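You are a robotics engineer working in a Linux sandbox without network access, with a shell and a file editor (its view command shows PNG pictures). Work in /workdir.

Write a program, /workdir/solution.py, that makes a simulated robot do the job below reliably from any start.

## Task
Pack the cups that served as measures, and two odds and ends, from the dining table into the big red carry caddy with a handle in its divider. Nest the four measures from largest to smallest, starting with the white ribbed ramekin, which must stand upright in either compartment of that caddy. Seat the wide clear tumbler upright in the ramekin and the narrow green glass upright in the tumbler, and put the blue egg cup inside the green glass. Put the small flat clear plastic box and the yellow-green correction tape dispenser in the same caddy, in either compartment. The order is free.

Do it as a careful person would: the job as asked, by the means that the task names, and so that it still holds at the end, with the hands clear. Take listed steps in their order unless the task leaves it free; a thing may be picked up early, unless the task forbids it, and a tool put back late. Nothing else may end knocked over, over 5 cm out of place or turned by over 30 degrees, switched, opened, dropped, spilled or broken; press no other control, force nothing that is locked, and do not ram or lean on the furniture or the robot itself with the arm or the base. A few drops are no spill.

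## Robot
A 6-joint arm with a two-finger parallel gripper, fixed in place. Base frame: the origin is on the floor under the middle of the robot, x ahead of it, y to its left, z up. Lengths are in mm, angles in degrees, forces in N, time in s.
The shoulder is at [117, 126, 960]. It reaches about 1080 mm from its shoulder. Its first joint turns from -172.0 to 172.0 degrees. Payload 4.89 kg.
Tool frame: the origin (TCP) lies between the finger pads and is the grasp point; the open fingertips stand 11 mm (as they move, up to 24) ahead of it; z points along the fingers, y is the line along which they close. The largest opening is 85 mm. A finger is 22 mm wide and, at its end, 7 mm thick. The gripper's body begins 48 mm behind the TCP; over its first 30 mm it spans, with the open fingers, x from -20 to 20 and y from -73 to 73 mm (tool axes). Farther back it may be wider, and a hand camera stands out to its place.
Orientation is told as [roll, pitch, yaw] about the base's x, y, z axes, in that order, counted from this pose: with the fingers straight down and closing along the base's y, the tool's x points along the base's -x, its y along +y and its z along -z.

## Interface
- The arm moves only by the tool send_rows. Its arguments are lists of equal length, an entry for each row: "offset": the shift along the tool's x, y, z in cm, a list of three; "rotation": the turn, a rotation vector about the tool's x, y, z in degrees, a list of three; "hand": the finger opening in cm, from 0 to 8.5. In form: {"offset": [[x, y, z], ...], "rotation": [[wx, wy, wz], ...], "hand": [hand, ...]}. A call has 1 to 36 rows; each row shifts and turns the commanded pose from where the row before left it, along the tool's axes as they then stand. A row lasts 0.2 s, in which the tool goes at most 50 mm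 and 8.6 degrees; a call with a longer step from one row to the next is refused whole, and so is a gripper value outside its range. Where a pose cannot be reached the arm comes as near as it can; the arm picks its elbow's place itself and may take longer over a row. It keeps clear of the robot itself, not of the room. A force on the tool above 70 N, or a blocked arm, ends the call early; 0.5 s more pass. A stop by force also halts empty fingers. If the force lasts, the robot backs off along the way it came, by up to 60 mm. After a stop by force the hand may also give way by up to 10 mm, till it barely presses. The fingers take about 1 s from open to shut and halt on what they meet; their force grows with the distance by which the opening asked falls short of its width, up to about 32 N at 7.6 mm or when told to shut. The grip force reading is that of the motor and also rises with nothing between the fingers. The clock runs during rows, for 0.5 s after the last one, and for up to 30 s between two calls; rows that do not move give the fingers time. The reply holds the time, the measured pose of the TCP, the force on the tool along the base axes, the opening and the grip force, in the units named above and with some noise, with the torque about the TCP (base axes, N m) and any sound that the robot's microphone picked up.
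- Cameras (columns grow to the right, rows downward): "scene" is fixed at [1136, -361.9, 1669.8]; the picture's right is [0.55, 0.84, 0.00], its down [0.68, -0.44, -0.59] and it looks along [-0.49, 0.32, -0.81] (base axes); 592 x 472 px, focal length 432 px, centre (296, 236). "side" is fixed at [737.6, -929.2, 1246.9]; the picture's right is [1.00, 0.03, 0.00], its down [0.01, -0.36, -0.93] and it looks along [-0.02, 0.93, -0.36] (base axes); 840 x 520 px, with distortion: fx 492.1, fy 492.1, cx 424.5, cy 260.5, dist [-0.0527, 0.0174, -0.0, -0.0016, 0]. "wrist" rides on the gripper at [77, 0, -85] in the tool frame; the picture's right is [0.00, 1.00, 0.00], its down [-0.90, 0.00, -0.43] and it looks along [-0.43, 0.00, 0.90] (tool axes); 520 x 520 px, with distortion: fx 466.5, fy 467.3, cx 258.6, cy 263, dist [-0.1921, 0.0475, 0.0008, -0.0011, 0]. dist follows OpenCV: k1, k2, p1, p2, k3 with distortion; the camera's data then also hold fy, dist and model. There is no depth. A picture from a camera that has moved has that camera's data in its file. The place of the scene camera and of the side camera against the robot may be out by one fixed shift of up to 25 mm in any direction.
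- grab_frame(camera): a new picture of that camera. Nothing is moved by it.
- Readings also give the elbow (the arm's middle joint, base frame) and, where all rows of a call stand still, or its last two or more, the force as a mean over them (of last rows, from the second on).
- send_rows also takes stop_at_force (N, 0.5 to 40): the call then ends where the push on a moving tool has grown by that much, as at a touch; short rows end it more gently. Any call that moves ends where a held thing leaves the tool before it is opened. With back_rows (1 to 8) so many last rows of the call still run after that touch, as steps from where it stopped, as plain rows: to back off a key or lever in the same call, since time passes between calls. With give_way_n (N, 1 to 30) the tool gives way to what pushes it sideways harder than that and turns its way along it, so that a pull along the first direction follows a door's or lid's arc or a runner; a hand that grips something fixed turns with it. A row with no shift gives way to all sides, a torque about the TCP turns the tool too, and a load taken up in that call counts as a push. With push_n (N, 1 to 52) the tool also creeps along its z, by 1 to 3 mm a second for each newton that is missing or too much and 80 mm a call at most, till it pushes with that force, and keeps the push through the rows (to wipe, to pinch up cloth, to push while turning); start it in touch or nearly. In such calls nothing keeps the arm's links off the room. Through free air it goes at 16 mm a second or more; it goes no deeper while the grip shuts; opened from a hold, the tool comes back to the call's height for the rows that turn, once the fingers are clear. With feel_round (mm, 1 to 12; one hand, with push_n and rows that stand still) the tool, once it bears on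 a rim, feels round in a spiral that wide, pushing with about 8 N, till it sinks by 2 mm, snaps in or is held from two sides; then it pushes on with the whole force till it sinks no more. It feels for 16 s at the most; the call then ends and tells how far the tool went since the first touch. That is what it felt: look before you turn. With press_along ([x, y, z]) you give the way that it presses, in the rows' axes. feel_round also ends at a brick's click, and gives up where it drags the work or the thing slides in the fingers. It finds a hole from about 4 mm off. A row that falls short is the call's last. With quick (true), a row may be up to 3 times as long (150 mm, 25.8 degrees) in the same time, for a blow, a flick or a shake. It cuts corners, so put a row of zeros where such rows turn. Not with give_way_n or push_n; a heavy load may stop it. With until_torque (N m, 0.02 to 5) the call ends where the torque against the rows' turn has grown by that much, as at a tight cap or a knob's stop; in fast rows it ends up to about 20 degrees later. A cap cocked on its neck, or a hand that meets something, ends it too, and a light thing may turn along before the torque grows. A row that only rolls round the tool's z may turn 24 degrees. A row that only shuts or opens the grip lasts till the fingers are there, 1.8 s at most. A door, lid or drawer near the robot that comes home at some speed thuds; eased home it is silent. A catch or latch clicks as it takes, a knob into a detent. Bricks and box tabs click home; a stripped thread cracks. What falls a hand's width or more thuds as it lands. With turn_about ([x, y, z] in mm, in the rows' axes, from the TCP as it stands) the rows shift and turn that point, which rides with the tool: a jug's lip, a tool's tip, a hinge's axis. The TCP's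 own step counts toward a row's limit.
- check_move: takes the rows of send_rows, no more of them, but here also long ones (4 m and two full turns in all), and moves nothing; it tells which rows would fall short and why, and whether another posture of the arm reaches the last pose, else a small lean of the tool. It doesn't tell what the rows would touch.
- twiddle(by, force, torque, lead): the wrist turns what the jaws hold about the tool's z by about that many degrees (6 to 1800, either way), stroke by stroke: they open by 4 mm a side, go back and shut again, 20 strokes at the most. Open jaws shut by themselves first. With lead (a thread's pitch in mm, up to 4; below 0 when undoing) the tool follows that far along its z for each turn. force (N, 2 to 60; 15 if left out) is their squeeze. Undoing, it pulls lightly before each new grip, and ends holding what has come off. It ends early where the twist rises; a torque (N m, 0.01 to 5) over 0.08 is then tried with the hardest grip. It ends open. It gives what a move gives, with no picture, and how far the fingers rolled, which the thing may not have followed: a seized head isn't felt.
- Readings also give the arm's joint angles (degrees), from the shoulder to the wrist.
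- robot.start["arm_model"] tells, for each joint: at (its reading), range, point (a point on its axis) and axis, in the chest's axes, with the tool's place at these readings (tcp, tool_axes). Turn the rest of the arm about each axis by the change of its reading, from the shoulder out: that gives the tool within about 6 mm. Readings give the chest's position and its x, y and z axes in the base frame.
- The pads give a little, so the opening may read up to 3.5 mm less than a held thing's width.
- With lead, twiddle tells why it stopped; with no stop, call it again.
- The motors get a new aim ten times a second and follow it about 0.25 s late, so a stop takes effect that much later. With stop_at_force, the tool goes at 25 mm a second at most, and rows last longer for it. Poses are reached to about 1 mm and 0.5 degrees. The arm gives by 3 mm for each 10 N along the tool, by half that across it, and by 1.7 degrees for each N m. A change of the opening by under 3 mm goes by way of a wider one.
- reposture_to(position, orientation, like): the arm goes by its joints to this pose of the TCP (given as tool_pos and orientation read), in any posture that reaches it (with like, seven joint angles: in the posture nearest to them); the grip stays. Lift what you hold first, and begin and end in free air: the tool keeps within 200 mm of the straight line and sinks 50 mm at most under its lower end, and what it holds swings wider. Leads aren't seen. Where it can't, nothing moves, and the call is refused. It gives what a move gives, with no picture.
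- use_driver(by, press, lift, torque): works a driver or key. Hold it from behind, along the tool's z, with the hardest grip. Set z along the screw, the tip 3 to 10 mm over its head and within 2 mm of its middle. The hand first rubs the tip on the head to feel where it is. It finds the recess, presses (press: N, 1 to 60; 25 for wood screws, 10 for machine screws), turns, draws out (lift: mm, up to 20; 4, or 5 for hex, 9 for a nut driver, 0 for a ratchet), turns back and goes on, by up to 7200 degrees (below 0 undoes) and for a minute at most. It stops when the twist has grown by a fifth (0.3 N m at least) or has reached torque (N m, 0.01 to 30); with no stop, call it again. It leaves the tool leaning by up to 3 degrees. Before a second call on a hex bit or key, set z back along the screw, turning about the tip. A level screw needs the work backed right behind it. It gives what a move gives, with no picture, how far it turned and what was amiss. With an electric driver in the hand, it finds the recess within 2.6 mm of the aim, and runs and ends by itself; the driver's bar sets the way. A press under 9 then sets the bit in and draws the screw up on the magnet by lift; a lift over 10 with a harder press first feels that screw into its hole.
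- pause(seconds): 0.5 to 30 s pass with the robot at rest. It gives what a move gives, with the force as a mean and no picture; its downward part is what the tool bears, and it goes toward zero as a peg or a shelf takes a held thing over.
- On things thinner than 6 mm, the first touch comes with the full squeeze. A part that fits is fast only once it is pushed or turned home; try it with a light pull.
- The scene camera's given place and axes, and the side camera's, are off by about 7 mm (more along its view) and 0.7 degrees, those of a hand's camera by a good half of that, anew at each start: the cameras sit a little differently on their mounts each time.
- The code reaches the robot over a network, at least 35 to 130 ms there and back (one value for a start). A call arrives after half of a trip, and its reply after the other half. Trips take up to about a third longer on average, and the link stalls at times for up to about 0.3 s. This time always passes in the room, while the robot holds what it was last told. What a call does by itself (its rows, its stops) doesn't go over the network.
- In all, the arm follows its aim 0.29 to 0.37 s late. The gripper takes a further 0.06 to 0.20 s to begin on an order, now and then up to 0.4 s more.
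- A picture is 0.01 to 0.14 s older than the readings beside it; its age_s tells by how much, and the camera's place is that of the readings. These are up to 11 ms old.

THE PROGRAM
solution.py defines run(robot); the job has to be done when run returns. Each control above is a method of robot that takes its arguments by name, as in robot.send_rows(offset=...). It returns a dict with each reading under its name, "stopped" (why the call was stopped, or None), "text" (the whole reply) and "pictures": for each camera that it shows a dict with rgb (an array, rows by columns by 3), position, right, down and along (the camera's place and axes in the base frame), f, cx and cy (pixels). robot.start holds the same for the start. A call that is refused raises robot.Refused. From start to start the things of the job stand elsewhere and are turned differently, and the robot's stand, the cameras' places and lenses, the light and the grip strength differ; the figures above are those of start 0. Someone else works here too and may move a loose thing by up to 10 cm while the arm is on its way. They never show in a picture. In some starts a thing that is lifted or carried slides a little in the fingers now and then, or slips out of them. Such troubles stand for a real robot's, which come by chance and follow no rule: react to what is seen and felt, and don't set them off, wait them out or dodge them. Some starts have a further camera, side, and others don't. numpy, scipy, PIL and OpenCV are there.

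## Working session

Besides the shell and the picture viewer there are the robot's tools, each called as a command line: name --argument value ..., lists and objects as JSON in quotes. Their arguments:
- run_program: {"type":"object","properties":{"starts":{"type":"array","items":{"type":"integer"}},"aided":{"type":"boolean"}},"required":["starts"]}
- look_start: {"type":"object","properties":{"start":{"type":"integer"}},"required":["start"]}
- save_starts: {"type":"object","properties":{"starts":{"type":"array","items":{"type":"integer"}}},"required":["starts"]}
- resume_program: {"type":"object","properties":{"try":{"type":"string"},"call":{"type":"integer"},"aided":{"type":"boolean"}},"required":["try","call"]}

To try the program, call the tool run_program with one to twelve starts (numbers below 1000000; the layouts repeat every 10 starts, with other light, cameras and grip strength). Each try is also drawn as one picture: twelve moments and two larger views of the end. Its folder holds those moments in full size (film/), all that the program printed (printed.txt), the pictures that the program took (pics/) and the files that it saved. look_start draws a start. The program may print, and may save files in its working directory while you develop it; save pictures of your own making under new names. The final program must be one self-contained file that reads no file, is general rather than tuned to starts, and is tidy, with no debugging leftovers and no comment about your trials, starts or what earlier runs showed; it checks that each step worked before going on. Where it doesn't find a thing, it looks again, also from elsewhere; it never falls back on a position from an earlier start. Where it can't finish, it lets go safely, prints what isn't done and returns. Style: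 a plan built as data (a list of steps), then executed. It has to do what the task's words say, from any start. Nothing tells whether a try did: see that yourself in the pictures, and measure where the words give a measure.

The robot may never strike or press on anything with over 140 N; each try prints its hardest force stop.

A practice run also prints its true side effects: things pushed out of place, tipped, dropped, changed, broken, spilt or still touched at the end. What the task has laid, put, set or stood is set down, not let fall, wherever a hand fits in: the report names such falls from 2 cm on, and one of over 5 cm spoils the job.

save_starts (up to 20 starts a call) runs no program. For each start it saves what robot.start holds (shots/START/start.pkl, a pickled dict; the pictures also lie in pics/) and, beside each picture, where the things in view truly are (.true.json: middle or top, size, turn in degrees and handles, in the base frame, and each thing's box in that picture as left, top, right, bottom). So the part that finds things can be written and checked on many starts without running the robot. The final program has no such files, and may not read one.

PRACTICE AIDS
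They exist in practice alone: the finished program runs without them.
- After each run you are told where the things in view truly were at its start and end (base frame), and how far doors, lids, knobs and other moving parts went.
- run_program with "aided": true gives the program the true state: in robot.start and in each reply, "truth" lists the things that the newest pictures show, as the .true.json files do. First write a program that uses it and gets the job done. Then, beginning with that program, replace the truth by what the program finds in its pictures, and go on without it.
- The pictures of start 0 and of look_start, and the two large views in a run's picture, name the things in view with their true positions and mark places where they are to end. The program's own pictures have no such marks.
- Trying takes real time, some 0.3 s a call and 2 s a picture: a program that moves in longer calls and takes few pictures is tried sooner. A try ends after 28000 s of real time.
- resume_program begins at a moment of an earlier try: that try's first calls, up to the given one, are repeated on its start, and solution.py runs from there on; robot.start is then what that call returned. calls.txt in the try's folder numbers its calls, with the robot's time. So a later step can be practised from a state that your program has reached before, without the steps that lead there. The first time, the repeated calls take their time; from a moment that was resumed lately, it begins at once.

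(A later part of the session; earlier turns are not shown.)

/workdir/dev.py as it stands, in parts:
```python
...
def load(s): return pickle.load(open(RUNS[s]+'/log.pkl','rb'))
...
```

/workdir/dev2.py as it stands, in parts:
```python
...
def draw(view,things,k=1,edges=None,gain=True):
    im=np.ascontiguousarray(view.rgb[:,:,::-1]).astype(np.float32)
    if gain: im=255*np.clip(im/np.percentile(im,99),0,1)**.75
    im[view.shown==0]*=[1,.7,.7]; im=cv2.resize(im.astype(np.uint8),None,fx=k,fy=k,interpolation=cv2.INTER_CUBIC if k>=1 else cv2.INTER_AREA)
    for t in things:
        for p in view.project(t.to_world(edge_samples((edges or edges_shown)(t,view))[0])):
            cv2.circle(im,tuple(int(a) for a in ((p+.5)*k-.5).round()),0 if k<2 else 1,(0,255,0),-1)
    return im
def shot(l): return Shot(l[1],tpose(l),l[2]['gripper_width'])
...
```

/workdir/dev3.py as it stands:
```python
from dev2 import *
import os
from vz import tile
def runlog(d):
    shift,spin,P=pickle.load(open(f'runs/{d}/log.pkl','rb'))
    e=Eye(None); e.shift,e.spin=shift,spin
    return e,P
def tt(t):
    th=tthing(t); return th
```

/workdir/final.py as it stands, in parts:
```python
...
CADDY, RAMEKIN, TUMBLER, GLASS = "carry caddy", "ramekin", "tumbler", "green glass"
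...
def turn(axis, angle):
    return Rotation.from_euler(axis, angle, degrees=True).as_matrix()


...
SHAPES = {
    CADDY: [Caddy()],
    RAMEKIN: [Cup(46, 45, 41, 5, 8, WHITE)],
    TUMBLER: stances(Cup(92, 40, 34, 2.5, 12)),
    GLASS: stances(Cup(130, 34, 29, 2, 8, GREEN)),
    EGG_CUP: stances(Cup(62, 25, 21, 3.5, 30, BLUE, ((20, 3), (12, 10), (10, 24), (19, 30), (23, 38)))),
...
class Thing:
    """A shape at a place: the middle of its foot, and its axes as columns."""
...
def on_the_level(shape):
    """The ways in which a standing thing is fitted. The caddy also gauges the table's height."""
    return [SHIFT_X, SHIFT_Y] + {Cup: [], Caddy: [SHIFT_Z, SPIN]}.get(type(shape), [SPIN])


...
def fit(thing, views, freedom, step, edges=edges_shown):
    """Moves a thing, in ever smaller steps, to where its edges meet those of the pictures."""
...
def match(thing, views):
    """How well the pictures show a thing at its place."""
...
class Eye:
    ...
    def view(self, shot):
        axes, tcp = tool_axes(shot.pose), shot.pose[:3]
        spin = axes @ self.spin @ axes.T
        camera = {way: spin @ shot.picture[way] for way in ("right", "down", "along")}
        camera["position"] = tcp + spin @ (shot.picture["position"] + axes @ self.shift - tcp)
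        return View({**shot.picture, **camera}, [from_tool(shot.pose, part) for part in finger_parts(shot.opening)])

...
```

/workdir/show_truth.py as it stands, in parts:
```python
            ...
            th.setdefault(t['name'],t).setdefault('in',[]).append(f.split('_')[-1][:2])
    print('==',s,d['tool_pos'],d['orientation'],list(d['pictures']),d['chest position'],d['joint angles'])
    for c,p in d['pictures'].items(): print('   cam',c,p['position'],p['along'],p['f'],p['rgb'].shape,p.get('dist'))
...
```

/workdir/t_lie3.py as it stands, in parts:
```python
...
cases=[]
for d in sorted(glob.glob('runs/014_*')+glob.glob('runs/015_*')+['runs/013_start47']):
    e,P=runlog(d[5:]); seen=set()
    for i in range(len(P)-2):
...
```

run_program --starts '[40,41,42,44,45,48]' --aided true

```text
start 40: the program ran to its end; ended at 695 s after 432 calls; force stops 0; side effects: glass tipped; picture: runs/017_start40/film.png
truly, at the start (base frame, mm): ramekin middle [621.0, -180.0, 795.0], turned 179.0 degrees; carry caddy middle [741.0, 50.0, 876.0], turned 0.0 degrees; tumbler middle [760.0, -200.0, 816.0], turned 180.0 degrees; water glass middle [937.0, -361.0, 835.0], turned 154.0 degrees; egg cup middle [650.0, -320.0, 801.0], turned 180.0 degrees; clear clip box middle [635.0, -437.0, 781.0], turned -175.0 degrees; correction tape middle [809.0, -370.0, 792.0], turned -32.0 degrees; coral t-shirt middle [370.0, -26.0, 806.0], its own corners (two of the hem, then the upper outer ends) [[433.0, 281.0, 705.0], [243.0, 229.0, 627.0], [261.0, -245.0, 614.0], [647.0, -141.0, 771.0]], the middle of its top edge [397.0, -283.0, 822.0], 56% lying open
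truly, at the end (base frame, mm): ramekin middle [666.0, -16.0, 798.0], turned -114.0 degrees; carry caddy middle [743.0, 48.0, 876.0], turned 1.0 degrees; tumbler middle [667.0, -18.0, 829.0], turned -118.0 degrees; water glass middle [786.0, -106.0, 802.0], turned -100.0 degrees; egg cup middle [650.0, -320.0, 801.0], turned 180.0 degrees; clear clip box middle [660.0, 113.0, 786.0], turned 90.0 degrees; correction tape middle [822.0, -13.0, 789.0], turned 91.0 degrees; kraft gift bag middle [968.0, -76.0, 851.0], turned -96.0 degrees; kraft gift bag middle [1064.0, -52.0, 853.0], turned -94.0 degrees; large envelope middle [829.0, 335.0, 848.0], turned -124.0 degrees; envelope middle [830.0, 320.0, 808.0], turned -112.0 degrees; large envelope middle [798.0, 319.0, 795.0], turned -80.0 degrees; envelope middle [846.0, 344.0, 852.0], turned -111.0 degrees; envelope middle [792.0, 334.0, 818.0], turned -115.0 degrees; large envelope middle [801.0, 337.0, 823.0], turned -131.0 degrees; envelope middle [830.0, 357.0, 866.0], turned -76.0 degrees
Not done: the green glass into the tumbler (the hand has no room or no reach to take it)
Not done: the egg cup into the green glass (the green glass is not in its place)
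 597.7 tipped green glass [1034.4 -403.7  768. ] 97 1 err[ 248.4 -297.7    0. ] tilt88
 597.7 TROUBLE ['carry_out:green glass'] move_thing:green glass the hand has no room or no reach to take it [ 845.6 -322
 610.4 tipped green glass [1034.2 -403.5  768. ] 97 1 err[ 248.2 -297.5    0. ] tilt88
 610.4 TROUBLE ['carry_out:green glass'] move_thing:green glass the hand has no room or no reach to take it [ 847.5 -321
 622.7 tipped green glass [1033.7 -404.2  768. ] 96 1 err[ 247.7 -298.2    0. ] tilt88
 622.7 TROUBLE ['carry_out:green glass'] move_thing:green glass the hand has no room or no reach to take it [ 847.9 -320
 633.1 tipped green glass [1034.7 -403.5  768. ] 97 1 err[ 248.7 -297.5    0. ] tilt88
 633.1 TROUBLE ['carry_out:green glass'] move_thing:green glass the hand has no room or no reach to take it [ 846.7 -322
 643.6 tipped green glass [1033.4 -404.5  768. ] 96 1 err[ 247.4 -298.5    0. ] tilt88
 643.6 TROUBLE ['carry_out:green glass'] move_thing:green glass the hand has no room or no reach to take it [ 846.7 -321
 655.9 tipped green glass [1035.4 -402.7  768. ] 98 1 err[ 249.4 -296.7    0. ] tilt88
 655.9 TROUBLE ['carry_out:green glass'] move_thing:green glass the hand has no room or no reach to take it [ 843.4 -324
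 667.2 RESULT green glass the hand has no room or no reach to take it
 695.0 end

start 41: the program ran to its end; ended at 1238 s after 829 calls; force stops 0; side effects: tumbler tipped; picture: runs/017_start41/film.png
truly, at the start (base frame, mm): ramekin middle [621.0, -130.0, 795.0], turned 179.0 degrees; carry caddy middle [741.0, 100.0, 876.0], turned 0.0 degrees; tumbler middle [760.0, -150.0, 816.0], turned 180.0 degrees; water glass middle [922.0, -257.0, 835.0], turned 138.0 degrees; egg cup middle [650.0, -270.0, 801.0], turned 180.0 degrees; clear clip box middle [635.0, -387.0, 781.0], turned -175.0 degrees; correction tape middle [831.0, -253.0, 792.0], turned -78.0 degrees
truly, at the end (base frame, mm): ramekin middle [659.0, 38.0, 798.0], turned -124.0 degrees; carry caddy middle [740.0, 100.0, 876.0], turned 0.0 degrees; tumbler middle [622.0, -198.0, 808.0], turned 121.0 degrees; water glass middle [922.0, -257.0, 835.0], turned 138.0 degrees; egg cup middle [650.0, -270.0, 801.0], turned 180.0 degrees; clear clip box middle [635.0, -387.0, 781.0], turned -175.0 degrees; correction tape middle [661.0, 160.0, 797.0], turned -90.0 degrees; envelope middle [659.0, 351.0, 772.0], turned -92.0 degrees; envelope middle [692.0, 366.0, 777.0], turned -80.0 degrees; envelope middle [792.0, 384.0, 818.0], turned -115.0 degrees; coral t-shirt middle [370.0, 24.0, 806.0], its own corners (two of the hem, then the upper outer ends) [[433.0, 331.0, 705.0], [243.0, 280.0, 627.0], [262.0, -195.0, 614.0], [647.0, -91.0, 771.0]], the middle of its top edge [397.0, -233.0, 822.0], 56% lying open; large envelope middle [801.0, 387.0, 823.0], turned -131.0 degrees; large envelope middle [829.0, 385.0, 848.0], turned -124.0 degrees; large envelope middle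 [798.0, 369.0, 795.0], turned -80.0 degrees; large envelope middle [788.0, 399.0, 815.0], turned -119.0 degrees; envelope middle [830.0, 407.0, 866.0], turned -76.0 degrees
Not done: the tumbler into the ramekin (the tumbler is nowhere to be seen)
Not done: the green glass into the tumbler (the tumbler is not in its place)
Not done: the egg cup into the green glass (the green glass is not in its place)
Not done: the clear box into the carry caddy (the clear box is nowhere to be seen)
 794.1 RESULT clear box the clear box is nowhere to be seen
 883.8 sight tumbler False -0.09 [ -78.7 -803.9  769.8] err[-700.7 -605.9    1.8] tilt87
 933.0 tipped tumbler [-194.9 -798.4  770. ] 177 -1 err[-816.9 -600.4    2. ] tilt87
 942.7 TROUBLE ['carry_out:tumbler'] pick:tumbler the fingers did not close on it [ -63.7 -582.1 1152.2    0.     1.5  -
 956.5 sight tumbler False 0.29 [-194.9 -798.4  770. ] err[-816.9 -600.4    2. ] tilt87
 967.2 tipped tumbler [-113.5 -726.2  770. ] 162 1 err[-735.5 -528.2    2. ] tilt87
 976.3 TROUBLE ['carry_out:tumbler'] pick:tumbler the fingers did not close on it [  -8.4 -589.6 1021.4    0.     8.6  -
 990.7 sight tumbler False 0.08 [-113.7 -725.9  770. ] err[-735.7 -527.9    2. ] tilt87
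1122.8 TROUBLE ['carry_out:tumbler'] locate:tumbler the tumbler is nowhere to be seen [-194.1 -729.8 1149.7    0.2    3.
1122.8 RESULT tumbler the tumbler is nowhere to be seen
1127.5 sight clear box False 0.00 [ 635.  -387.1  770. ] err[ 0.  -0.1  0. ] tilt0
1217.9 TROUBLE ['carry_out:clear box'] locate:clear box the clear box is nowhere to be seen [ -50.4 -780.3 1149.6    0. 
1217.9 RESULT clear box the clear box is nowhere to be seen
1237.6 end

start 42: the program ran to its end; ended at 853 s after 483 calls; force stops 0; side effects: none; picture: runs/017_start42/film.png
truly, at the start (base frame, mm): ramekin middle [621.0, -230.0, 795.0], turned 179.0 degrees; carry caddy middle [741.0, 0.0, 876.0], turned 0.0 degrees; tumbler middle [760.0, -250.0, 816.0], turned 180.0 degrees; water glass middle [952.0, -325.0, 835.0], turned 0.0 degrees; egg cup middle [650.0, -370.0, 801.0], turned 180.0 degrees; clear clip box middle [635.0, -487.0, 781.0], turned -175.0 degrees; correction tape middle [844.0, -372.0, 792.0], turned -18.0 degrees
truly, at the end (base frame, mm): ramekin middle [664.0, -66.0, 798.0], turned -117.0 degrees; carry caddy middle [743.0, -2.0, 876.0], turned 1.0 degrees; tumbler middle [664.0, -65.0, 829.0], turned -175.0 degrees; water glass middle [665.0, -67.0, 860.0], turned 77.0 degrees; egg cup middle [664.0, -65.0, 835.0], turned -97.0 degrees; clear clip box middle [661.0, 58.0, 786.0], turned 89.0 degrees; correction tape middle [784.0, -63.0, 797.0], turned 91.0 degrees; kraft gift bag middle [968.0, -126.0, 851.0], turned -96.0 degrees; kraft gift bag middle [1064.0, -102.0, 853.0], turned -94.0 degrees; large envelope middle [829.0, 285.0, 848.0], turned -124.0 degrees; large envelope middle [798.0, 269.0, 795.0], turned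 -80.0 degrees; large envelope middle [801.0, 287.0, 823.0], turned -131.0 degrees; envelope middle [846.0, 294.0, 852.0], turned -111.0 degrees; envelope middle [659.0, 251.0, 772.0], turned -92.0 degrees; envelope middle [830.0, 307.0, 866.0], turned -76.0 degrees; envelope middle [692.0, 266.0, 777.0], turned -80.0 degrees
  59.3 survey table 770.2 [-0.  -1.5  0.8] [1.  0.8 4. ] missing []
 140.8 TROUBLE ['carry_out:tumbler'] pick:tumbler practice drop [ 751.9 -223.1  957.9    0.2   39.9   15.2] 85.4
 152.1 sight tumbler False 0.02 [ 759.3 -250.   770.2] err[169.3  55.    9.2] tilt88
 170.2 tipped tumbler [ 589.5 -304.3  770.2] 23 -1 err[-0.5  0.7  3.2] tilt88
 230.7 sight tumbler False 0.06 [ 623.7 -230.4  770.2] err[-25.3   1.6  -0.8] tilt1
 308.2 TROUBLE ['carry_out:green glass'] pick:green glass practice drop [ 785.4 -247.6  976.3   -0.2   24.9    1.6] 79.3
 318.3 sight green glass False 0.07 [ 951.6 -324.9  770.2] err[122.6 -82.9  33.2] tilt88
 337.3 tipped green glass [ 830.1 -242.4  770.2] 2 1 err[ 1.1 -0.4  2.2] tilt88
 385.5 tipped green glass [ 650.9 -228.   770.2] -15 1 err[ 1.9 -1.   2.2] tilt89
 504.8 TROUBLE ['carry_out:egg cup'] pick:egg cup practice drop [ 634.4 -354.4  882.5    0.1  -50.2    2. ] 2.6
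 517.7 sight egg cup False 0.17 [ 650.9 -370.1  770.2] err[-79.1   0.9   8.2] tilt86
 521.6 tipped egg cup [ 731.8 -371.7  770.2] 163 -1 err[ 1.8 -0.7  2.2] tilt86
 573.5 tipped egg cup [ 651.9 -371.6  770.2] -150 -1 err[1.9 0.4 3.2] tilt87
 853.3 end

start 44: the program ran to its end; ended at 752 s after 420 calls; force stops 0; side effects: none; picture: runs/017_start44/film.png
truly, at the start (base frame, mm): ramekin middle [671.0, -130.0, 795.0], turned 179.0 degrees; carry caddy middle [791.0, 100.0, 876.0], turned 0.0 degrees; tumbler middle [810.0, -150.0, 816.0], turned 180.0 degrees; water glass middle [914.0, -257.0, 835.0], turned -38.0 degrees; egg cup middle [700.0, -270.0, 801.0], turned -180.0 degrees; clear clip box middle [685.0, -387.0, 781.0], turned -175.0 degrees; correction tape middle [837.0, -365.0, 792.0], turned -57.0 degrees; gym towel middle [283.0, -539.0, 871.0], its own corners [[412.0, -631.0, 894.0], [400.0, -449.0, 849.0], [210.0, -462.0, 773.0], [166.0, -632.0, 824.0]], 72% lying open
truly, at the end (base frame, mm): ramekin middle [711.0, 34.0, 798.0], turned -121.0 degrees; carry caddy middle [792.0, 97.0, 876.0], turned 1.0 degrees; tumbler middle [711.0, 34.0, 829.0], turned -162.0 degrees; water glass middle [709.0, 32.0, 860.0], turned 39.0 degrees; egg cup middle [708.0, 30.0, 835.0], turned 124.0 degrees; clear clip box middle [709.0, 158.0, 786.0], turned 90.0 degrees; correction tape middle [831.0, 38.0, 797.0], turned 91.0 degrees; kraft gift bag middle [1018.0, -26.0, 851.0], turned -96.0 degrees; kraft gift bag middle [1114.0, -2.0, 853.0], turned -94.0 degrees; large envelope middle [879.0, 385.0, 848.0], turned -124.0 degrees; envelope middle [880.0, 370.0, 808.0], turned -112.0 degrees; envelope middle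 [842.0, 384.0, 818.0], turned -115.0 degrees; large envelope middle [848.0, 369.0, 795.0], turned -80.0 degrees; large envelope middle [851.0, 387.0, 823.0], turned -131.0 degrees; envelope middle [709.0, 351.0, 772.0], turned -92.0 degrees; envelope middle [896.0, 394.0, 852.0], turned -111.0 degrees
  37.1 survey table 768.5 [-3.5 -0.2  3.2] [-0.8  1.6 -0.6] missing []
 132.2 TROUBLE ['carry_out:tumbler'] pick:tumbler practice drop [ 782.1 -121.2  954.4    0.1   39.5   23.6] 85.3
 142.9 sight tumbler False 0.03 [ 809.6 -150.   768.5] err[153.6  35.    6.5] tilt87
 161.1 tipped tumbler [ 655.3 -184.3  768.8] 27 -1 err[-0.7  0.7  0.8] tilt87
 283.0 TROUBLE ['carry_out:green glass'] pick:green glass practice drop [ 760.  -178.6  975.    -0.2   40.3   19.2] 78.5
 294.3 sight green glass False -0.02 [ 914.4 -257.   768.5] err[117.4 -41.   31.5] tilt88
 298.7 tipped green glass [ 797.2 -215.2  768.5] -173 -1 err[0.2 0.8 0.5] tilt88
 345.1 tipped green glass [ 683.8 -135.5  768.5] 151 -1 err[ 0.8 -0.5 -0.5] tilt89
 461.7 TROUBLE ['carry_out:egg cup'] pick:egg cup practice drop [ 684.5 -257.1  879.8    0.4  -49.9   10.5] 2.8
 475.8 sight egg cup False 0.12 [ 700.9 -269.6  768.5] err[-78.1 -37.6   6.5] tilt86
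 479.8 tipped egg cup [ 780.3 -231.5  768.5] 17 1 err[1.3 0.5 0.5] tilt86
 752.3 end

start 45: the program ran to its end; ended at 982 s after 538 calls; force stops 0; side effects: none; picture: runs/017_start45/film.png
truly, at the start (base frame, mm): ramekin middle [671.0, -230.0, 795.0], turned 179.0 degrees; carry caddy middle [791.0, 0.0, 876.0], turned 0.0 degrees; tumbler middle [810.0, -250.0, 816.0], turned 180.0 degrees; water glass middle [881.0, -380.0, 835.0], turned -126.0 degrees; egg cup middle [700.0, -370.0, 801.0], turned -180.0 degrees; clear clip box middle [685.0, -487.0, 781.0], turned -175.0 degrees; correction tape middle [993.0, -431.0, 792.0], turned -33.0 degrees
truly, at the end (base frame, mm): ramekin middle [715.0, -66.0, 798.0], turned -113.0 degrees; carry caddy middle [792.0, -2.0, 876.0], turned 1.0 degrees; tumbler middle [717.0, -66.0, 829.0], turned 54.0 degrees; water glass middle [715.0, -68.0, 860.0], turned -28.0 degrees; egg cup middle [713.0, -68.0, 835.0], turned 119.0 degrees; clear clip box middle [711.0, 63.0, 786.0], turned 90.0 degrees; correction tape middle [834.0, -59.0, 797.0], turned -89.0 degrees; kraft gift bag middle [1018.0, -126.0, 851.0], turned -96.0 degrees; kraft gift bag middle [1114.0, -102.0, 853.0], turned -94.0 degrees; large envelope middle [879.0, 285.0, 848.0], turned -124.0 degrees; large envelope middle [848.0, 269.0, 795.0], turned -80.0 degrees; large envelope middle [851.0, 287.0, 823.0], turned -131.0 degrees; envelope middle [896.0, 294.0, 852.0], turned -111.0 degrees; envelope middle [709.0, 251.0, 772.0], turned -92.0 degrees; envelope middle [880.0, 307.0, 866.0], turned -76.0 degrees; envelope middle [891.0, 309.0, 869.0], turned -110.0 degrees
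 297.1 sight green glass False 0.03 [ 881.5 -380.2  769.2] err[-49.5 109.8  33.2] tilt88
 301.2 tipped green glass [ 931.8 -489.7  769.2] 90 -1 err[0.8 0.3 2.2] tilt88
 318.4 TROUBLE ['carry_out:green glass'] pick:green glass stopped in row 3: the held thing left the tool; the commanded 
 333.5 tipped green glass [ 947.3 -499.2  769.2] 84 -1 err[1.3 0.8 1.2] tilt88
 358.6 TROUBLE ['carry_out:green glass'] pick:green glass practice drop [ 869.2 -443.6  947.7   18.4   20.   -95.5] 75.0
 371.4 sight green glass False 0.18 [ 946.5 -500.2  769.2] err[   8.5 -140.2    2.2] tilt88
 390.0 tipped green glass [ 937.5 -359.8  769.2] 74 -1 err[-0.5  0.2  2.2] tilt88
 447.1 tipped green glass [ 676.1 -227.5  769.2] -180 -1 err[1.1 0.5 1.2] tilt89
 567.2 TROUBLE ['carry_out:egg cup'] pick:egg cup practice drop [ 681.2 -356.2  881.1   -0.2  -49.7    4.4] 3.4
 580.0 sight egg cup False 0.08 [ 701.3 -370.4  769.2] err[-75.7 -31.4   7.2] tilt86
 583.8 tipped egg cup [ 777.9 -339.1  769.2] 14 1 err[ 0.9 -0.1  1.2] tilt86
 632.0 tipped egg cup [ 702.8 -372.2  769.2] 45 1 err[0.8 0.8 1.2] tilt86
 837.1 landing -0.32 [771.7  68.6 815.1   0.  -40.  -89.3]
 982.3 end

start 48: the program ran to its end; ended at 851 s after 490 calls; force stops 0; side effects: none; picture: runs/017_start48/film.png
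truly, at the start (base frame, mm): ramekin middle [621.0, -180.0, 795.0], turned 179.0 degrees; carry caddy middle [741.0, 50.0, 876.0], turned 0.0 degrees; tumbler middle [760.0, -200.0, 816.0], turned 180.0 degrees; water glass middle [938.0, -267.0, 835.0], turned 63.0 degrees; egg cup middle [650.0, -320.0, 801.0], turned 180.0 degrees; clear clip box middle [635.0, -438.0, 781.0], turned -175.0 degrees; correction tape middle [832.0, -401.0, 792.0], turned 16.0 degrees
truly, at the end (base frame, mm): ramekin middle [662.0, -15.0, 798.0], turned -115.0 degrees; carry caddy middle [742.0, 47.0, 876.0], turned 1.0 degrees; tumbler middle [663.0, -15.0, 829.0], turned -134.0 degrees; water glass middle [661.0, -17.0, 860.0], turned 102.0 degrees; egg cup middle [663.0, -18.0, 835.0], turned 109.0 degrees; clear clip box middle [659.0, 107.0, 786.0], turned 90.0 degrees; correction tape middle [785.0, -11.0, 797.0], turned 91.0 degrees; kraft gift bag middle [968.0, -76.0, 851.0], turned -96.0 degrees; kraft gift bag middle [1064.0, -53.0, 853.0], turned -94.0 degrees; large envelope middle [829.0, 335.0, 848.0], turned -124.0 degrees; large envelope middle [798.0, 319.0, 795.0], turned -81.0 degrees; large envelope middle [801.0, 337.0, 823.0], turned -131.0 degrees; envelope middle [846.0, 344.0, 852.0], turned -111.0 degrees; envelope middle [830.0, 356.0, 866.0], turned -76.0 degrees; envelope middle [818.0, 341.0, 828.0], turned -126.0 degrees; envelope middle [659.0, 301.0, 772.0], turned -92.0 degrees
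 159.2 tipped tumbler [ 630.9 -234.5  768.5] 24 -1 err[-0.1  0.5  0.5] tilt87
 215.3 sight tumbler False 0.05 [ 622.8 -180.8  768.5] err[-26.2   3.2  -2.5] tilt1
 293.0 TROUBLE ['carry_out:green glass'] pick:green glass practice drop [ 758.9 -193.7  973.3    0.3   34.8    4.8] 79.0
 303.0 sight green glass False -0.05 [ 938.8 -267.   768.5] err[144.8 -73.   31.5] tilt88
 308.0 tipped green glass [ 795.  -195.   768.5] -177 -1 err[ 1.  -1.   0.5] tilt88
 353.4 tipped green glass [ 647.1 -188.2  768.5] 166 -1 err[ 2.1 -1.2  0.5] tilt88
 368.3 TROUBLE ['carry_out:green glass'] pick:green glass stopped in row 7: the held thing left the tool; the commanded 
 375.0 sight green glass False 0.02 [ 645.6 -187.2  768.5] err[-206.4   36.8    0.5] tilt88
 393.1 tipped green glass [ 854.4 -224.9  768.5] 162 -1 err[ 2.4 -0.9  0.5] tilt88
 437.1 tipped green glass [ 648.1 -188.2  768.5] 166 -1 err[ 1.1 -1.2  0.5] tilt89
 557.1 TROUBLE ['carry_out:egg cup'] pick:egg cup practice drop [ 632.8 -309.2  880.5   -0.2  -49.9    5.4] 2.8
 570.7 sight egg cup False 0.22 [ 651.2 -320.5  768.5] err[-81.8 -21.5   6.5] tilt86
 574.6 tipped egg cup [ 735.  -298.9  768.5] 6 1 err[2.  0.1 0.5] tilt86
 851.2 end
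```

```bash
cd /workdir; awk '$1>120' runs/017_start41/log.txt | grep -E "TROUBLE|tipped|grasp|landing|RESULT|sight|search" | sed 's/^ *//; s/array//; s/  */ /g' | cut -c1-150 | awk '!/search.*None/ || ++n%6==1' | head -64
```

```text
129.4 TROUBLE ['carry_out:tumbler'] pick:tumbler practice drop [ 769.2 -127.4 955. -0.1 40. 22.1] 85.4
136.8 sight ramekin True 0.80 [662.1 38.7 772.1] err[ 3.1 0.7 -2.9] tilt0
140.8 sight tumbler False 0.04 [ 759.6 -150.3 770. ] err[137.6 47.7 8. ] tilt87
140.8 search tumbler 2 (([ 621.3, -196.1, 770. ]), -155, 'Tipped', 80, [0.53, 1.37, 2.0], 'err[-0.7 1.9 2. ] tilt87')
145.1 sight tumbler False 0.23 [ 621.3 -196.1 770. ] err[-0.7 1.9 2. ] tilt87
153.6 search tumbler 3 None
153.6 search tumbler 1 (([939.6, -56.7, 769.8]), 175, 'Tipped', 80, [0.45, 1.0, 2.0], 'err[317.6 141.3 1.8] tilt87')
207.7 search tumbler 3 (([ 621.6, -194.9, 769.8]), 25, 'Tipped', 80, [0.49, 2.53, 2.0], 'err[-0.4 3.1 1.8] tilt87')
216.4 sight tumbler False 0.24 [ 621.6 -194.9 769.8] err[-0.4 3.1 1.8] tilt87
239.9 search tumbler 3 None
325.4 search tumbler 3 None
361.5 search tumbler 3 (([-175.9, -801.2, 769.8]), 176, 'Tipped', 80, [0.52, 1.99, 2.0], 'err[-797.9 -603.2 1.8] tilt87')
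367.9 sight tumbler True 0.51 [-175.9 -801.2 769.8] err[-797.9 -603.2 1.8] tilt87
367.9 tipped tumbler [-175.9 -801.2 769.8] 176 -1 err[-797.9 -603.2 1.8] tilt87
370.1 grasp [-143.5 -803.3 804.3 0. 35. 355.8] shift [0. 0.2 0. ] mid [28.1 -0. 16.6] err[-797.9 -602.9 1.8] tilt87
377.4 TROUBLE ['carry_out:tumbler'] pick:tumbler the fingers did not close on it [ -39.9 -596.1 1149.8 -0.1 2.2 -39.6] 0.0
384.3 sight ramekin True 0.81 [662.3 38.5 772.3] err[ 3.3 0.5 -2.7] tilt0
392.1 sight tumbler False 0.07 [-175.9 -800.9 769.8] err[-797.9 -602.9 1.8] tilt87
402.4 search tumbler 1 (([939.6, -56.5, 769.8]), 174, 'Tipped', 80, [0.46, 1.0, 2.0], 'err[317.6 141.5 1.8] tilt87')
423.9 search tumbler 3 None
452.0 search tumbler 3 (([ 172.6, -580.1, 769.8]), 96, 'Tipped', 80, [0.5, 1.68, 2.0], 'err[-449.4 -382.1 1.8] tilt87')
460.8 sight tumbler False 0.16 [ 172.6 -580.1 769.8] err[-449.4 -382.1 1.8] tilt87
488.7 search tumbler 3 (([ -43.8, -332.3, 769.8]), 5, 'Tipped', 80, [0.4, 1.41, 2.0], 'err[-665.8 -134.3 1.8] tilt87')
495.4 sight tumbler True 0.39 [ -43.5 -332.3 769.8] err[-665.5 -134.3 1.8] tilt87
495.4 tipped tumbler [ -43.5 -332.3 769.8] 5 -1 err[-665.5 -134.3 1.8] tilt87
498.1 TROUBLE ['carry_out:tumbler'] approach:tumbler it is no longer where it was [ -52.7 -555.5 1150.5 -0.1 1.9 -42.5] 85.2
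505.0 sight ramekin True 0.79 [662.3 38.3 772.3] err[ 3.3 0.3 -2.7] tilt0
509.7 sight tumbler False -0.29 [ -43.5 -332.3 769.8] err[-665.5 -134.3 1.8] tilt87
509.7 search tumbler 2 None
514.2 search tumbler 3 (([ -25.8, -517.4, 769.8]), 177, 'Tipped', 80, [0.49, 1.59, 2.0], 'err[-647.8 -319.4 1.8] tilt87')
520.7 sight tumbler True 0.47 [ -25.8 -517.4 769.8] err[-647.8 -319.4 1.8] tilt87
520.7 tipped tumbler [ -25.8 -517.4 769.8] 177 -1 err[-647.8 -319.4 1.8] tilt87
522.9 grasp [ 6.6 -519.1 804.3 0. 35. 357. ] shift [0. 0. 0.] mid [28.1 -0. 16.6] err[-647.8 -319.4 1.8] tilt87
530.2 TROUBLE ['carry_out:tumbler'] pick:tumbler the fingers did not close on it [ 95.7 -269.9 1020.1 0.1 8.3 -99.7] 0.2
535.8 sight ramekin True 0.79 [659.1 38.5 778.5] err[0.1 0.5 3.5] tilt0
542.5 sight tumbler False 0.14 [ -25.8 -517.4 769.8] err[-647.8 -319.4 1.8] tilt87
551.3 search tumbler 1 (([940.4, -55.7, 769.8]), 173, 'Tipped', 80, [0.47, 1.0, 2.0], 'err[318.4 142.3 1.8] tilt87')
595.3 search tumbler 3 (([ -78.7, -803.9, 769.8]), 177, 'Tipped', 80, [0.54, 1.31, 2.0], 'err[-700.7 -605.9 1.8] tilt87')
602.0 sight tumbler False 0.31 [ -78.7 -803.9 769.8] err[-700.7 -605.9 1.8] tilt87
611.4 search tumbler 3 None
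659.8 search tumbler 3 None
696.8 TROUBLE ['carry_out:tumbler'] locate:tumbler the tumbler is nowhere to be seen [-203.7 -726.1 1150.1 0. 3.2 -163.2] 85.0
696.8 RESULT tumbler the tumbler is nowhere to be seen
701.6 sight clear box False 0.00 [ 635. -387.1 770. ] err[ 0. -0.1 0. ] tilt0
701.6 search clear box 2 None
705.1 search clear box 1 (([ 642.9, -383.6, 769.8]), 5, 'Block', 22, [0.65, 1.0, 2.0], 'err[ 7.9 3.4 -0.2] tilt0')
733.8 search clear box 3 None
764.6 search clear box 3 None
794.1 TROUBLE ['carry_out:clear box'] locate:clear box the clear box is nowhere to be seen [ -50.8 -780.7 1150.1 -0.1 1.9 -184.9] 85.2
794.1 RESULT clear box the clear box is nowhere to be seen
804.1 sight correction tape True 0.65 [ 831.5 -252.9 770. ] err[0.5 0.1 0.5] tilt0
814.1 grasp [ 826.4 -251.4 805.4 18. -10. 281.9] shift [-0.8 0.2 0. ] mid [ 0.1 0. 13.7] err[-0.3 0.3 0.5] tilt0
824.1 landing 0.67 [660.3 161.4 807.8 0. -10. -90.4]
857.9 sight carry caddy True 0.71 [740.9 100.6 769.8] err[ 0.9 0.6 -47.2] tilt0
862.5 sight correction tape True 0.49 [661.2 160.1 774.7] err[0.2 0.1 0.2] tilt0
862.5 RESULT correction tape None
871.0 sight carry caddy True 0.71 [740.7 100.6 770. ] err[ 0.7 0.6 -47. ] tilt0
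875.8 sight ramekin True 0.80 [659.3 38.3 778.7] err[0.3 0.3 3.7] tilt0
875.8 RESULT ramekin None
883.8 sight tumbler False -0.09 [ -78.7 -803.9 769.8] err[-700.7 -605.9 1.8] tilt87
893.6 search tumbler 3 None
893.6 search tumbler 1 (([940.1, -56. , 770. ]), 173, 'Tipped', 80, [0.46, 1.0, 2.0], 'err[318.1 142. 2. ] tilt87')
927.0 search tumbler 3 (([-194.9, -798.9, 770. ]), 177, 'Tipped', 80, [0.65, 1.5, 2.0], 'err[-816.9 -600.9 2. ] tilt87')
933.0 sight tumbler True 0.63 [-194.9 -798.4 770. ] err[-816.9 -600.4 2. ] tilt87
```

View /workdir/runs/017_start41/film.png

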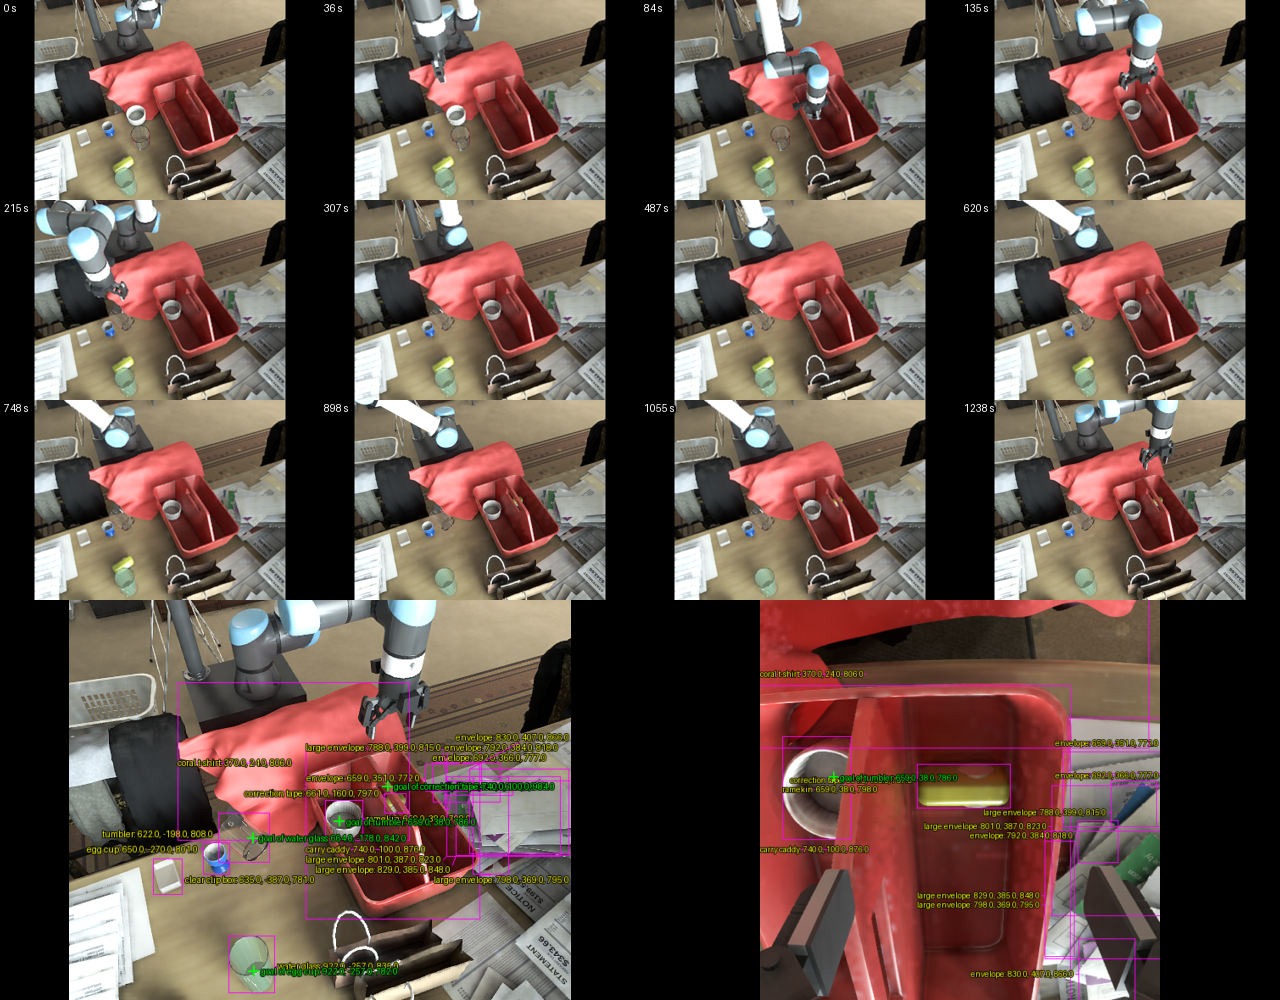

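```bash
cd /workdir; awk '($1>355 && $1<385) || ($1>690 && $1<712)' runs/017_start41/log.txt | grep -E "pic|feel" | sed 's/^ *//; s/  */ /g' | cut -c1-90; cat > t_a.py <<'E'
from dev3 import *
e,P=runlog('017_start41')
for i,l in enumerate(P):
    if 360<l[2]['time_s']<372 or 694<l[2]['time_s']<706: print(i,round(l[2]['time_s']),np.round(l[2]['joint_angles'] if 'joint_angles' in l[2] else l[2]['joint angles']),l[2]['text'][:200].replace('\n',' | ') if i%3==0 else '')
idx=[i for i,l in enumerate(P) if 139<l[2]['time_s']<146 or 212<l[2]['time_s']<217]; print(idx)
T=Thing(SHAPES[TUMBLER][1],np.array([621.3,-196.1,770]),turn('z',-155))
V=[e.view(shot(P[i])) for i in idx]
for v in V: print(np.round(match(T,[v]),2))
for st in (8,3): f=fit(T,V[2:4],on_the_level(T.shape),st); print(st,f.foot,f.yaw,match(f,V[2:4]))
cv2.imwrite('t_a.png',np.hstack([draw(v,[T]) for v in V[1:4]]))
E
python t_a.py
```

```text
359.3 pic 80 wrist [ -39.9 -596.2 1149.8 0. 2.2 -39.6] 85.4 lag [ 0.4 -0.2 -0.6]
360.4 pic 81 wrist [ -39.9 -596.1 1149.8 -0.1 2.2 -39.6] 85.4 lag [ 0.4 -0.2 -0.7]
361.5 pic 82 wrist [ -39.9 -596.1 1149.8 -0.1 2.2 -39.6] 85.4 lag [ 0.4 -0.2 -0.7]
366.9 pic 83 wrist [ -39.9 -596.1 1149.8 -0.1 2.2 -39.6] 85.4 lag [ 0.4 -0.2 -0.7]
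367.9 pic 84 wrist [ -39.9 -596.1 1149.8 -0.1 2.2 -39.6] 85.4 lag [ 0.4 -0.2 -0.7]
370.1 pic 85 wrist [ -39.9 -596.1 1149.8 -0.1 2.2 -39.6] 85.4 lag [ 0.4 -0.2 -0.7]
374.9 feel False left [103.6 207.2 345.5 -0.1 -32.8 -35.4]
377.4 TROUBLE ['carry_out:tumbler'] pick:tumbler the fingers did not close on it [ -39.9 -
382.9 pic 86 wrist [ 695.1 38. 1019.8 -0.1 10.3 -0.4] 85.2 lag [ 0.5 0.1 -0.6]
384.3 pic 87 wrist [ 618.3 37.2 1020.1 -0.1 1.4 -0.4] 85.2 lag [ 0.5 0.2 -0.3]
694.7 pic 185 wrist [-203.8 -726. 1150.1 0. 3.2 -163.2] 85.0 lag [ 0. -0. -0.3]
695.8 pic 186 wrist [-203.7 -726. 1150.1 0. 3.2 -163.2] 85.0 lag [-0.1 0.1 -0.3]
696.8 pic 187 wrist [-203.7 -726.1 1150.1 0. 3.2 -163.2] 85.0 lag [-0.1 0.1 -0.3]
700.6 pic 188 wrist [-203.8 -726. 1150.1 0. 3.2 -163.2] 85.0 lag [ 0. -0. -0.3]
701.6 pic 189 wrist [-203.7 -726.1 1150.1 0. 3.2 -163.2] 85.0 lag [-0.1 0.1 -0.3]
703.0 pic 190 wrist [-203.8 -726. 1150.1 0. 3.2 -163.2] 85.0 lag [ 0. -0. -0.3]
704.0 pic 191 wrist [-203.7 -726.1 1150.1 0. 3.2 -163.2] 85.0 lag [-0.1 0.1 -0.3]
705.1 pic 192 wrist [-203.7 -726.1 1150.1 0. 3.2 -163.2] 85.0 lag [-0.1 0.1 -0.3]
705.1 pic 193 scene [-203.7 -726.1 1150.1 0. 3.2 -163.2] 85.0 lag 
711.6 pic 194 wrist [-203.7 -726.1 1150.1 0. 3.2 -163.2] 85.0 lag [-0.1 0.1 -0.3]
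81 360 [-112.   14.    0.   73.   86.   92.  -72.] time_s: 360.4 | tool_pos: [-39.9, -596.1, 1149.8] | orientation: [-0.1, 2.2, -39.6] | wrist_force: [0.0, 0.2, 0.2] | wrist_torque: [0.01, -0.04, 0.0] | gripper_width: 85.4 | finger_force: 0.0 | joint angles: [-111.
82 362 [-112.   14.    0.   73.   86.   92.  -72.] 
83 367 [-112.   14.    0.   73.   86.   92.  -72.] 
84 368 [-112.   14.    0.   73.   86.   92.  -72.] time_s: 367.9 | tool_pos: [-39.9, -596.1, 1149.8] | orientation: [-0.1, 2.2, -39.6] | wrist_force: [-0.6, -0.4, -0.2] | wrist_torque: [-0.01, 0.01, -0.01] | gripper_width: 85.4 | finger_force: 0.1 | joint angles: [
85 370 [-112.   14.    0.   73.   86.   92.  -72.] 
185 695 [-121.   45.    0.   24.   67.   88.   42.] 
186 696 [-121.   45.    0.   24.   67.   88.   42.] time_s: 695.8 | tool_pos: [-203.7, -726.0, 1150.1] | orientation: [0.0, 3.2, -163.2] | wrist_force: [0.1, 0.4, 0.8] | wrist_torque: [0.01, 0.01, -0.01] | gripper_width: 85.0 | finger_force: 0.0 | joint angles: [-12
187 697 [-121.   45.    0.   24.   67.   88.   42.] 
188 701 [-121.   45.    0.   24.   67.   88.   42.] 
189 702 [-121.   45.    0.   24.   67.   88.   42.] time_s: 701.6 | tool_pos: [-203.7, -726.1, 1150.1] | orientation: [0.0, 3.2, -163.2] | wrist_force: [-0.3, -0.3, -0.5] | wrist_torque: [0.02, 0.03, 0.02] | gripper_width: 85.0 | finger_force: 0.1 | joint angles: [-
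190 703 [-121.   45.    0.   24.   67.   88.   42.] 
191 704 [-121.   45.    0.   24.   67.   88.   42.] 
192 705 [-121.   45.    0.   24.   67.   88.   42.] time_s: 705.1 | tool_pos: [-203.7, -726.1, 1150.1] | orientation: [0.0, 3.2, -163.2] | wrist_force: [-0.1, 0.3, -0.1] | wrist_torque: [0.01, 0.02, -0.01] | gripper_width: 85.0 | finger_force: 0.1 | joint angles: [-
193 705 [-121.   45.    0.   24.   67.   88.   42.] 
[28, 29, 30, 31, 48, 49]
[0.54 0.6  2.  ]
[0.45 0.77 2.  ]
[0.26 1.   2.  ]
[0.35 1.   2.  ]
[0.32 1.   2.  ]
[0.37 1.   2.  ]
8 [ 614.05 -202.35  770.  ] -158.62974226935899 Match(score=np.float64(0.23182099773770287), shown=np.float64(2.0), colour=np.float64(2.0))
3 [ 622.99 -197.97  770.  ] -156.63338402121155 Match(score=np.float64(0.3635038080669585), shown=np.float64(2.0), colour=np.float64(2.0))
```

View /workdir/t_a.png

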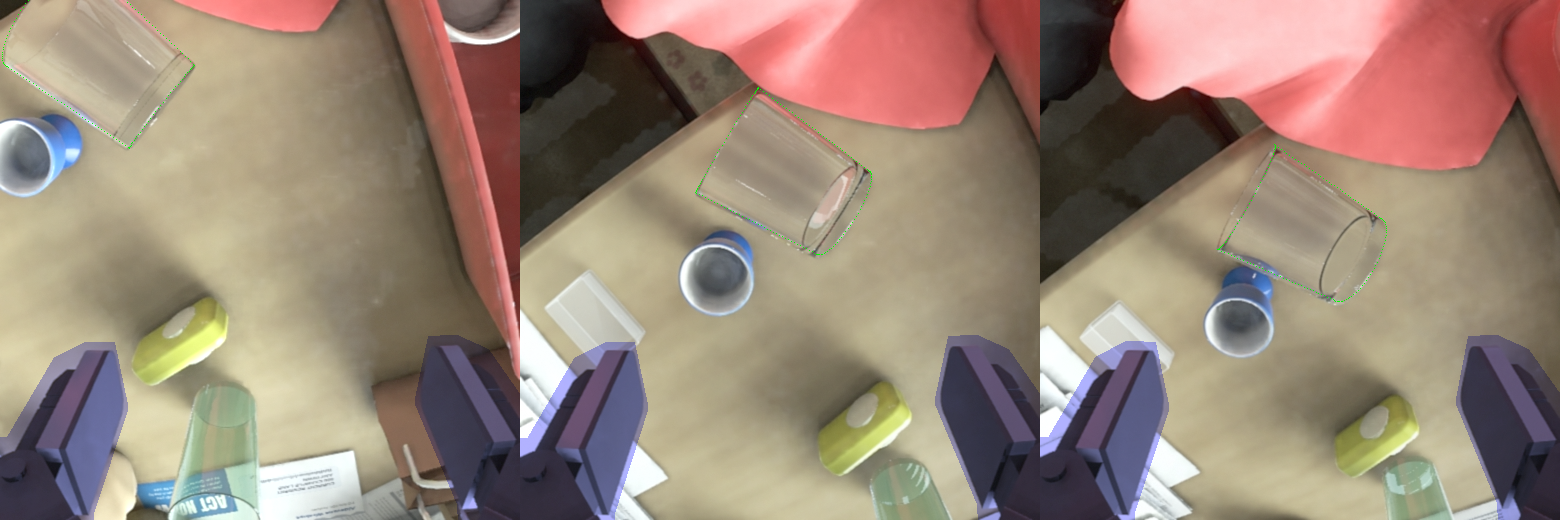

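```bash
cd /workdir; cat > t_a.py <<'E'
from dev3 import *
e,P=runlog('017_start41')
for i in (79,80,81,83,85,185,188,194): print(i,P[i][2]['stopped'],'|',P[i][2]['text'].split('chest axes')[1][55:].replace('\n',' | ')[:420]); 
E
python t_a.py; grep -l "fell short\|falls short\|short" runs/01[2-7]_*/log.txt | head; python - <<'E'
import pickle,glob,collections,re
for d in sorted(glob.glob('/workdir/runs/01[2-7]_*')):
    try: P=pickle.load(open(d+'/log.pkl','rb'))[2]
    except Exception: continue
    c=collections.Counter(re.sub(r'[-\d.]+','#',l[2]['text'].split('chest axes')[1].split('\n',1)[-1])[:110] for l in P if l[2]['text'].split('chest axes')[1].strip().count('\n'))
    if c: print(d[-11:],dict(c))
E
```

```text
79 None | 
80 None | 
81 None | 
83 None | 
85 None | 
185 None | 
188 None | 
194 None | 
012_start35 {'hardest press of base, trunk or arm so far: # N\nstops so far: #': 58}
014_start40 {'heard: thud': 1}
014_start42 {'heard: thud': 1}
```

```bash
cd /workdir; cat > t_a.py <<'E'
from dev3 import *
e,P=runlog('017_start41')
print(P[81][2]['text']); print({k:v for k,v in P[81][2].items() if k not in ('text',)}.keys())
E
python t_a.py; awk '{print}' runs/017_start41/calls.txt | grep -n "" | awk -F'[ :]' 'NR>=262 && NR<=270' | cut -c1-330; grep -n " 35[0-9]\.[0-9]" runs/017_start41/calls.txt | cut -c1-300 | head; grep -h -B3 -A3 "hardest press" -r runs/012_start35/printed.txt | head; python - <<'E'
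import pickle
P=pickle.load(open('/workdir/runs/012_start35/log.pkl','rb'))[2]
for i,l in enumerate(P):
    if 'hardest' in l[2]['text']: print(i,l[0],l[2]['time_s'],l[2]['text'][-90:],P[i-1][0],P[i-1][2]['tool_pos'],l[2]['tool_pos']); break
print(P[-1][2]['text'][-90:])
E
```

```text
time_s: 360.4
tool_pos: [-39.9, -596.1, 1149.8]
orientation: [-0.1, 2.2, -39.6]
wrist_force: [0.0, 0.2, 0.2]
wrist_torque: [0.01, -0.04, 0.0]
gripper_width: 85.4
finger_force: 0.0
joint angles: [-111.5, 14.0, 0.0, 73.1, 86.4, 92.1, -71.9]
elbow: [28.7, -96.3, 1373.4]
out of reach, approached as far as the arm can: row 1 (row 1: the arm would meet the robot's body; short by 21.0 mm and 8.0 degrees)
joints allow a turn about the tool's z of: [0.0, -100.0]
chest position: [-0.0, -0.0, 960.1]
chest axes: [[1.0, 0.0, 0.0], [0.0, 1.0, 0.0], [0.0, 0.0, 1.0]]
dict_keys(['stopped', 'time_s', 'tool_pos', 'orientation', 'wrist_force', 'wrist_torque', 'gripper_width', 'finger_force', 'joint angles', 'elbow', 'out of reach, approached as far as the arm can', "joints allow a turn about the tool's z of", 'chest position', 'chest axes'])
262:262 488.7 s send_rows
263:263 488.8 s grab_frame
264:264 494.3 s send_rows
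265:265 494.4 s grab_frame
266:266 495.4 s send_rows
267:267 495.4 s grab_frame
268:268 497.1 s send_rows
269:269 498.1 s send_rows
270:270 498.1 s grab_frame
174:174 350.9 s send_rows
175:175 351.0 s grab_frame
176:176 353.5 s send_rows
177:177 353.6 s grab_frame
178:178 359.3 s send_rows
179:179 359.5 s grab_frame
60 carry_out:correction tape/sight:correction tape 397.9 0, 0.0], [0.0, 0.0, 1.0]]
hardest press of base, trunk or arm so far: 43 N
stops so far: 1 carry_out:correction tape/move_thing:correction tape/put:correction tape/check_load [698.7, -362.2, 834.8] [791.5, -339.9, 1021.7]
0, 0.0], [0.0, 0.0, 1.0]]
hardest press of base, trunk or arm so far: 83 N
stops so far: 7
```

```bash
cd /workdir; python - <<'E'
import pickle,glob,collections,re
K='out of reach, approached as far as the arm can'
for d in sorted(glob.glob('/workdir/runs/01[2-7]_*')):
    try: P=pickle.load(open(d+'/log.pkl','rb'))[2]
    except Exception: continue
    c=[(i,l[2][K][-90:]) for i,l in enumerate(P) if K in l[2]]
    if c: print(d[-11:],len(c),c[0])
E
sed -i "s/glob.glob('runs\/014_\*')+glob.glob('runs\/015_\*')/glob.glob('runs\/01[4-7]_*')/; s/^    e,P=runlog(d\[5:\]); seen=set()/    e,P=runlog(d[5:]); seen=set(); P=[l for l in P]/" t_lie3.py; export OMP_NUM_THREADS=1; timeout 560 python t_lie3.py
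```

```text
015_start43 6 (46, "row 19 (row 19: the arm would meet the robot's body; short by 36.0 mm and 2.0 degrees)")
017_start41 227 (79, "row 9 (row 9: the arm would meet the robot's body; short by 10.0 mm and 8.0 degrees)")
tumbler [0.39, 0.44, 0.38, 0.54, 0.42, 0.44, 0.5, 0.51, 0.42, 0.47, 0.39, 0.51, 0.47, 0.49, 0.58, 0.52, 0.5, 0.46, 0.34, 0.34, 0.41, 0.57, 0.59, 0.52, 0.36, 0.34, 0.45, 0.49, 0.41, 0.54, 0.5, 0.55, 0.46]
green glass [0.54, 0.55, 0.56, 0.54, 0.55, 0.57, 0.49, 0.59, 0.58, 0.59, 0.6, 0.55, 0.5, 0.57, 0.43, 0.48, 0.43, 0.51, 0.54, 0.14, 0.16, 0.53, 0.54, 0.58]
egg cup [0.69, 0.54, 0.57, 0.58, 0.65, 0.65, 0.6, 0.63, 0.61, 0.69, 0.66]
```

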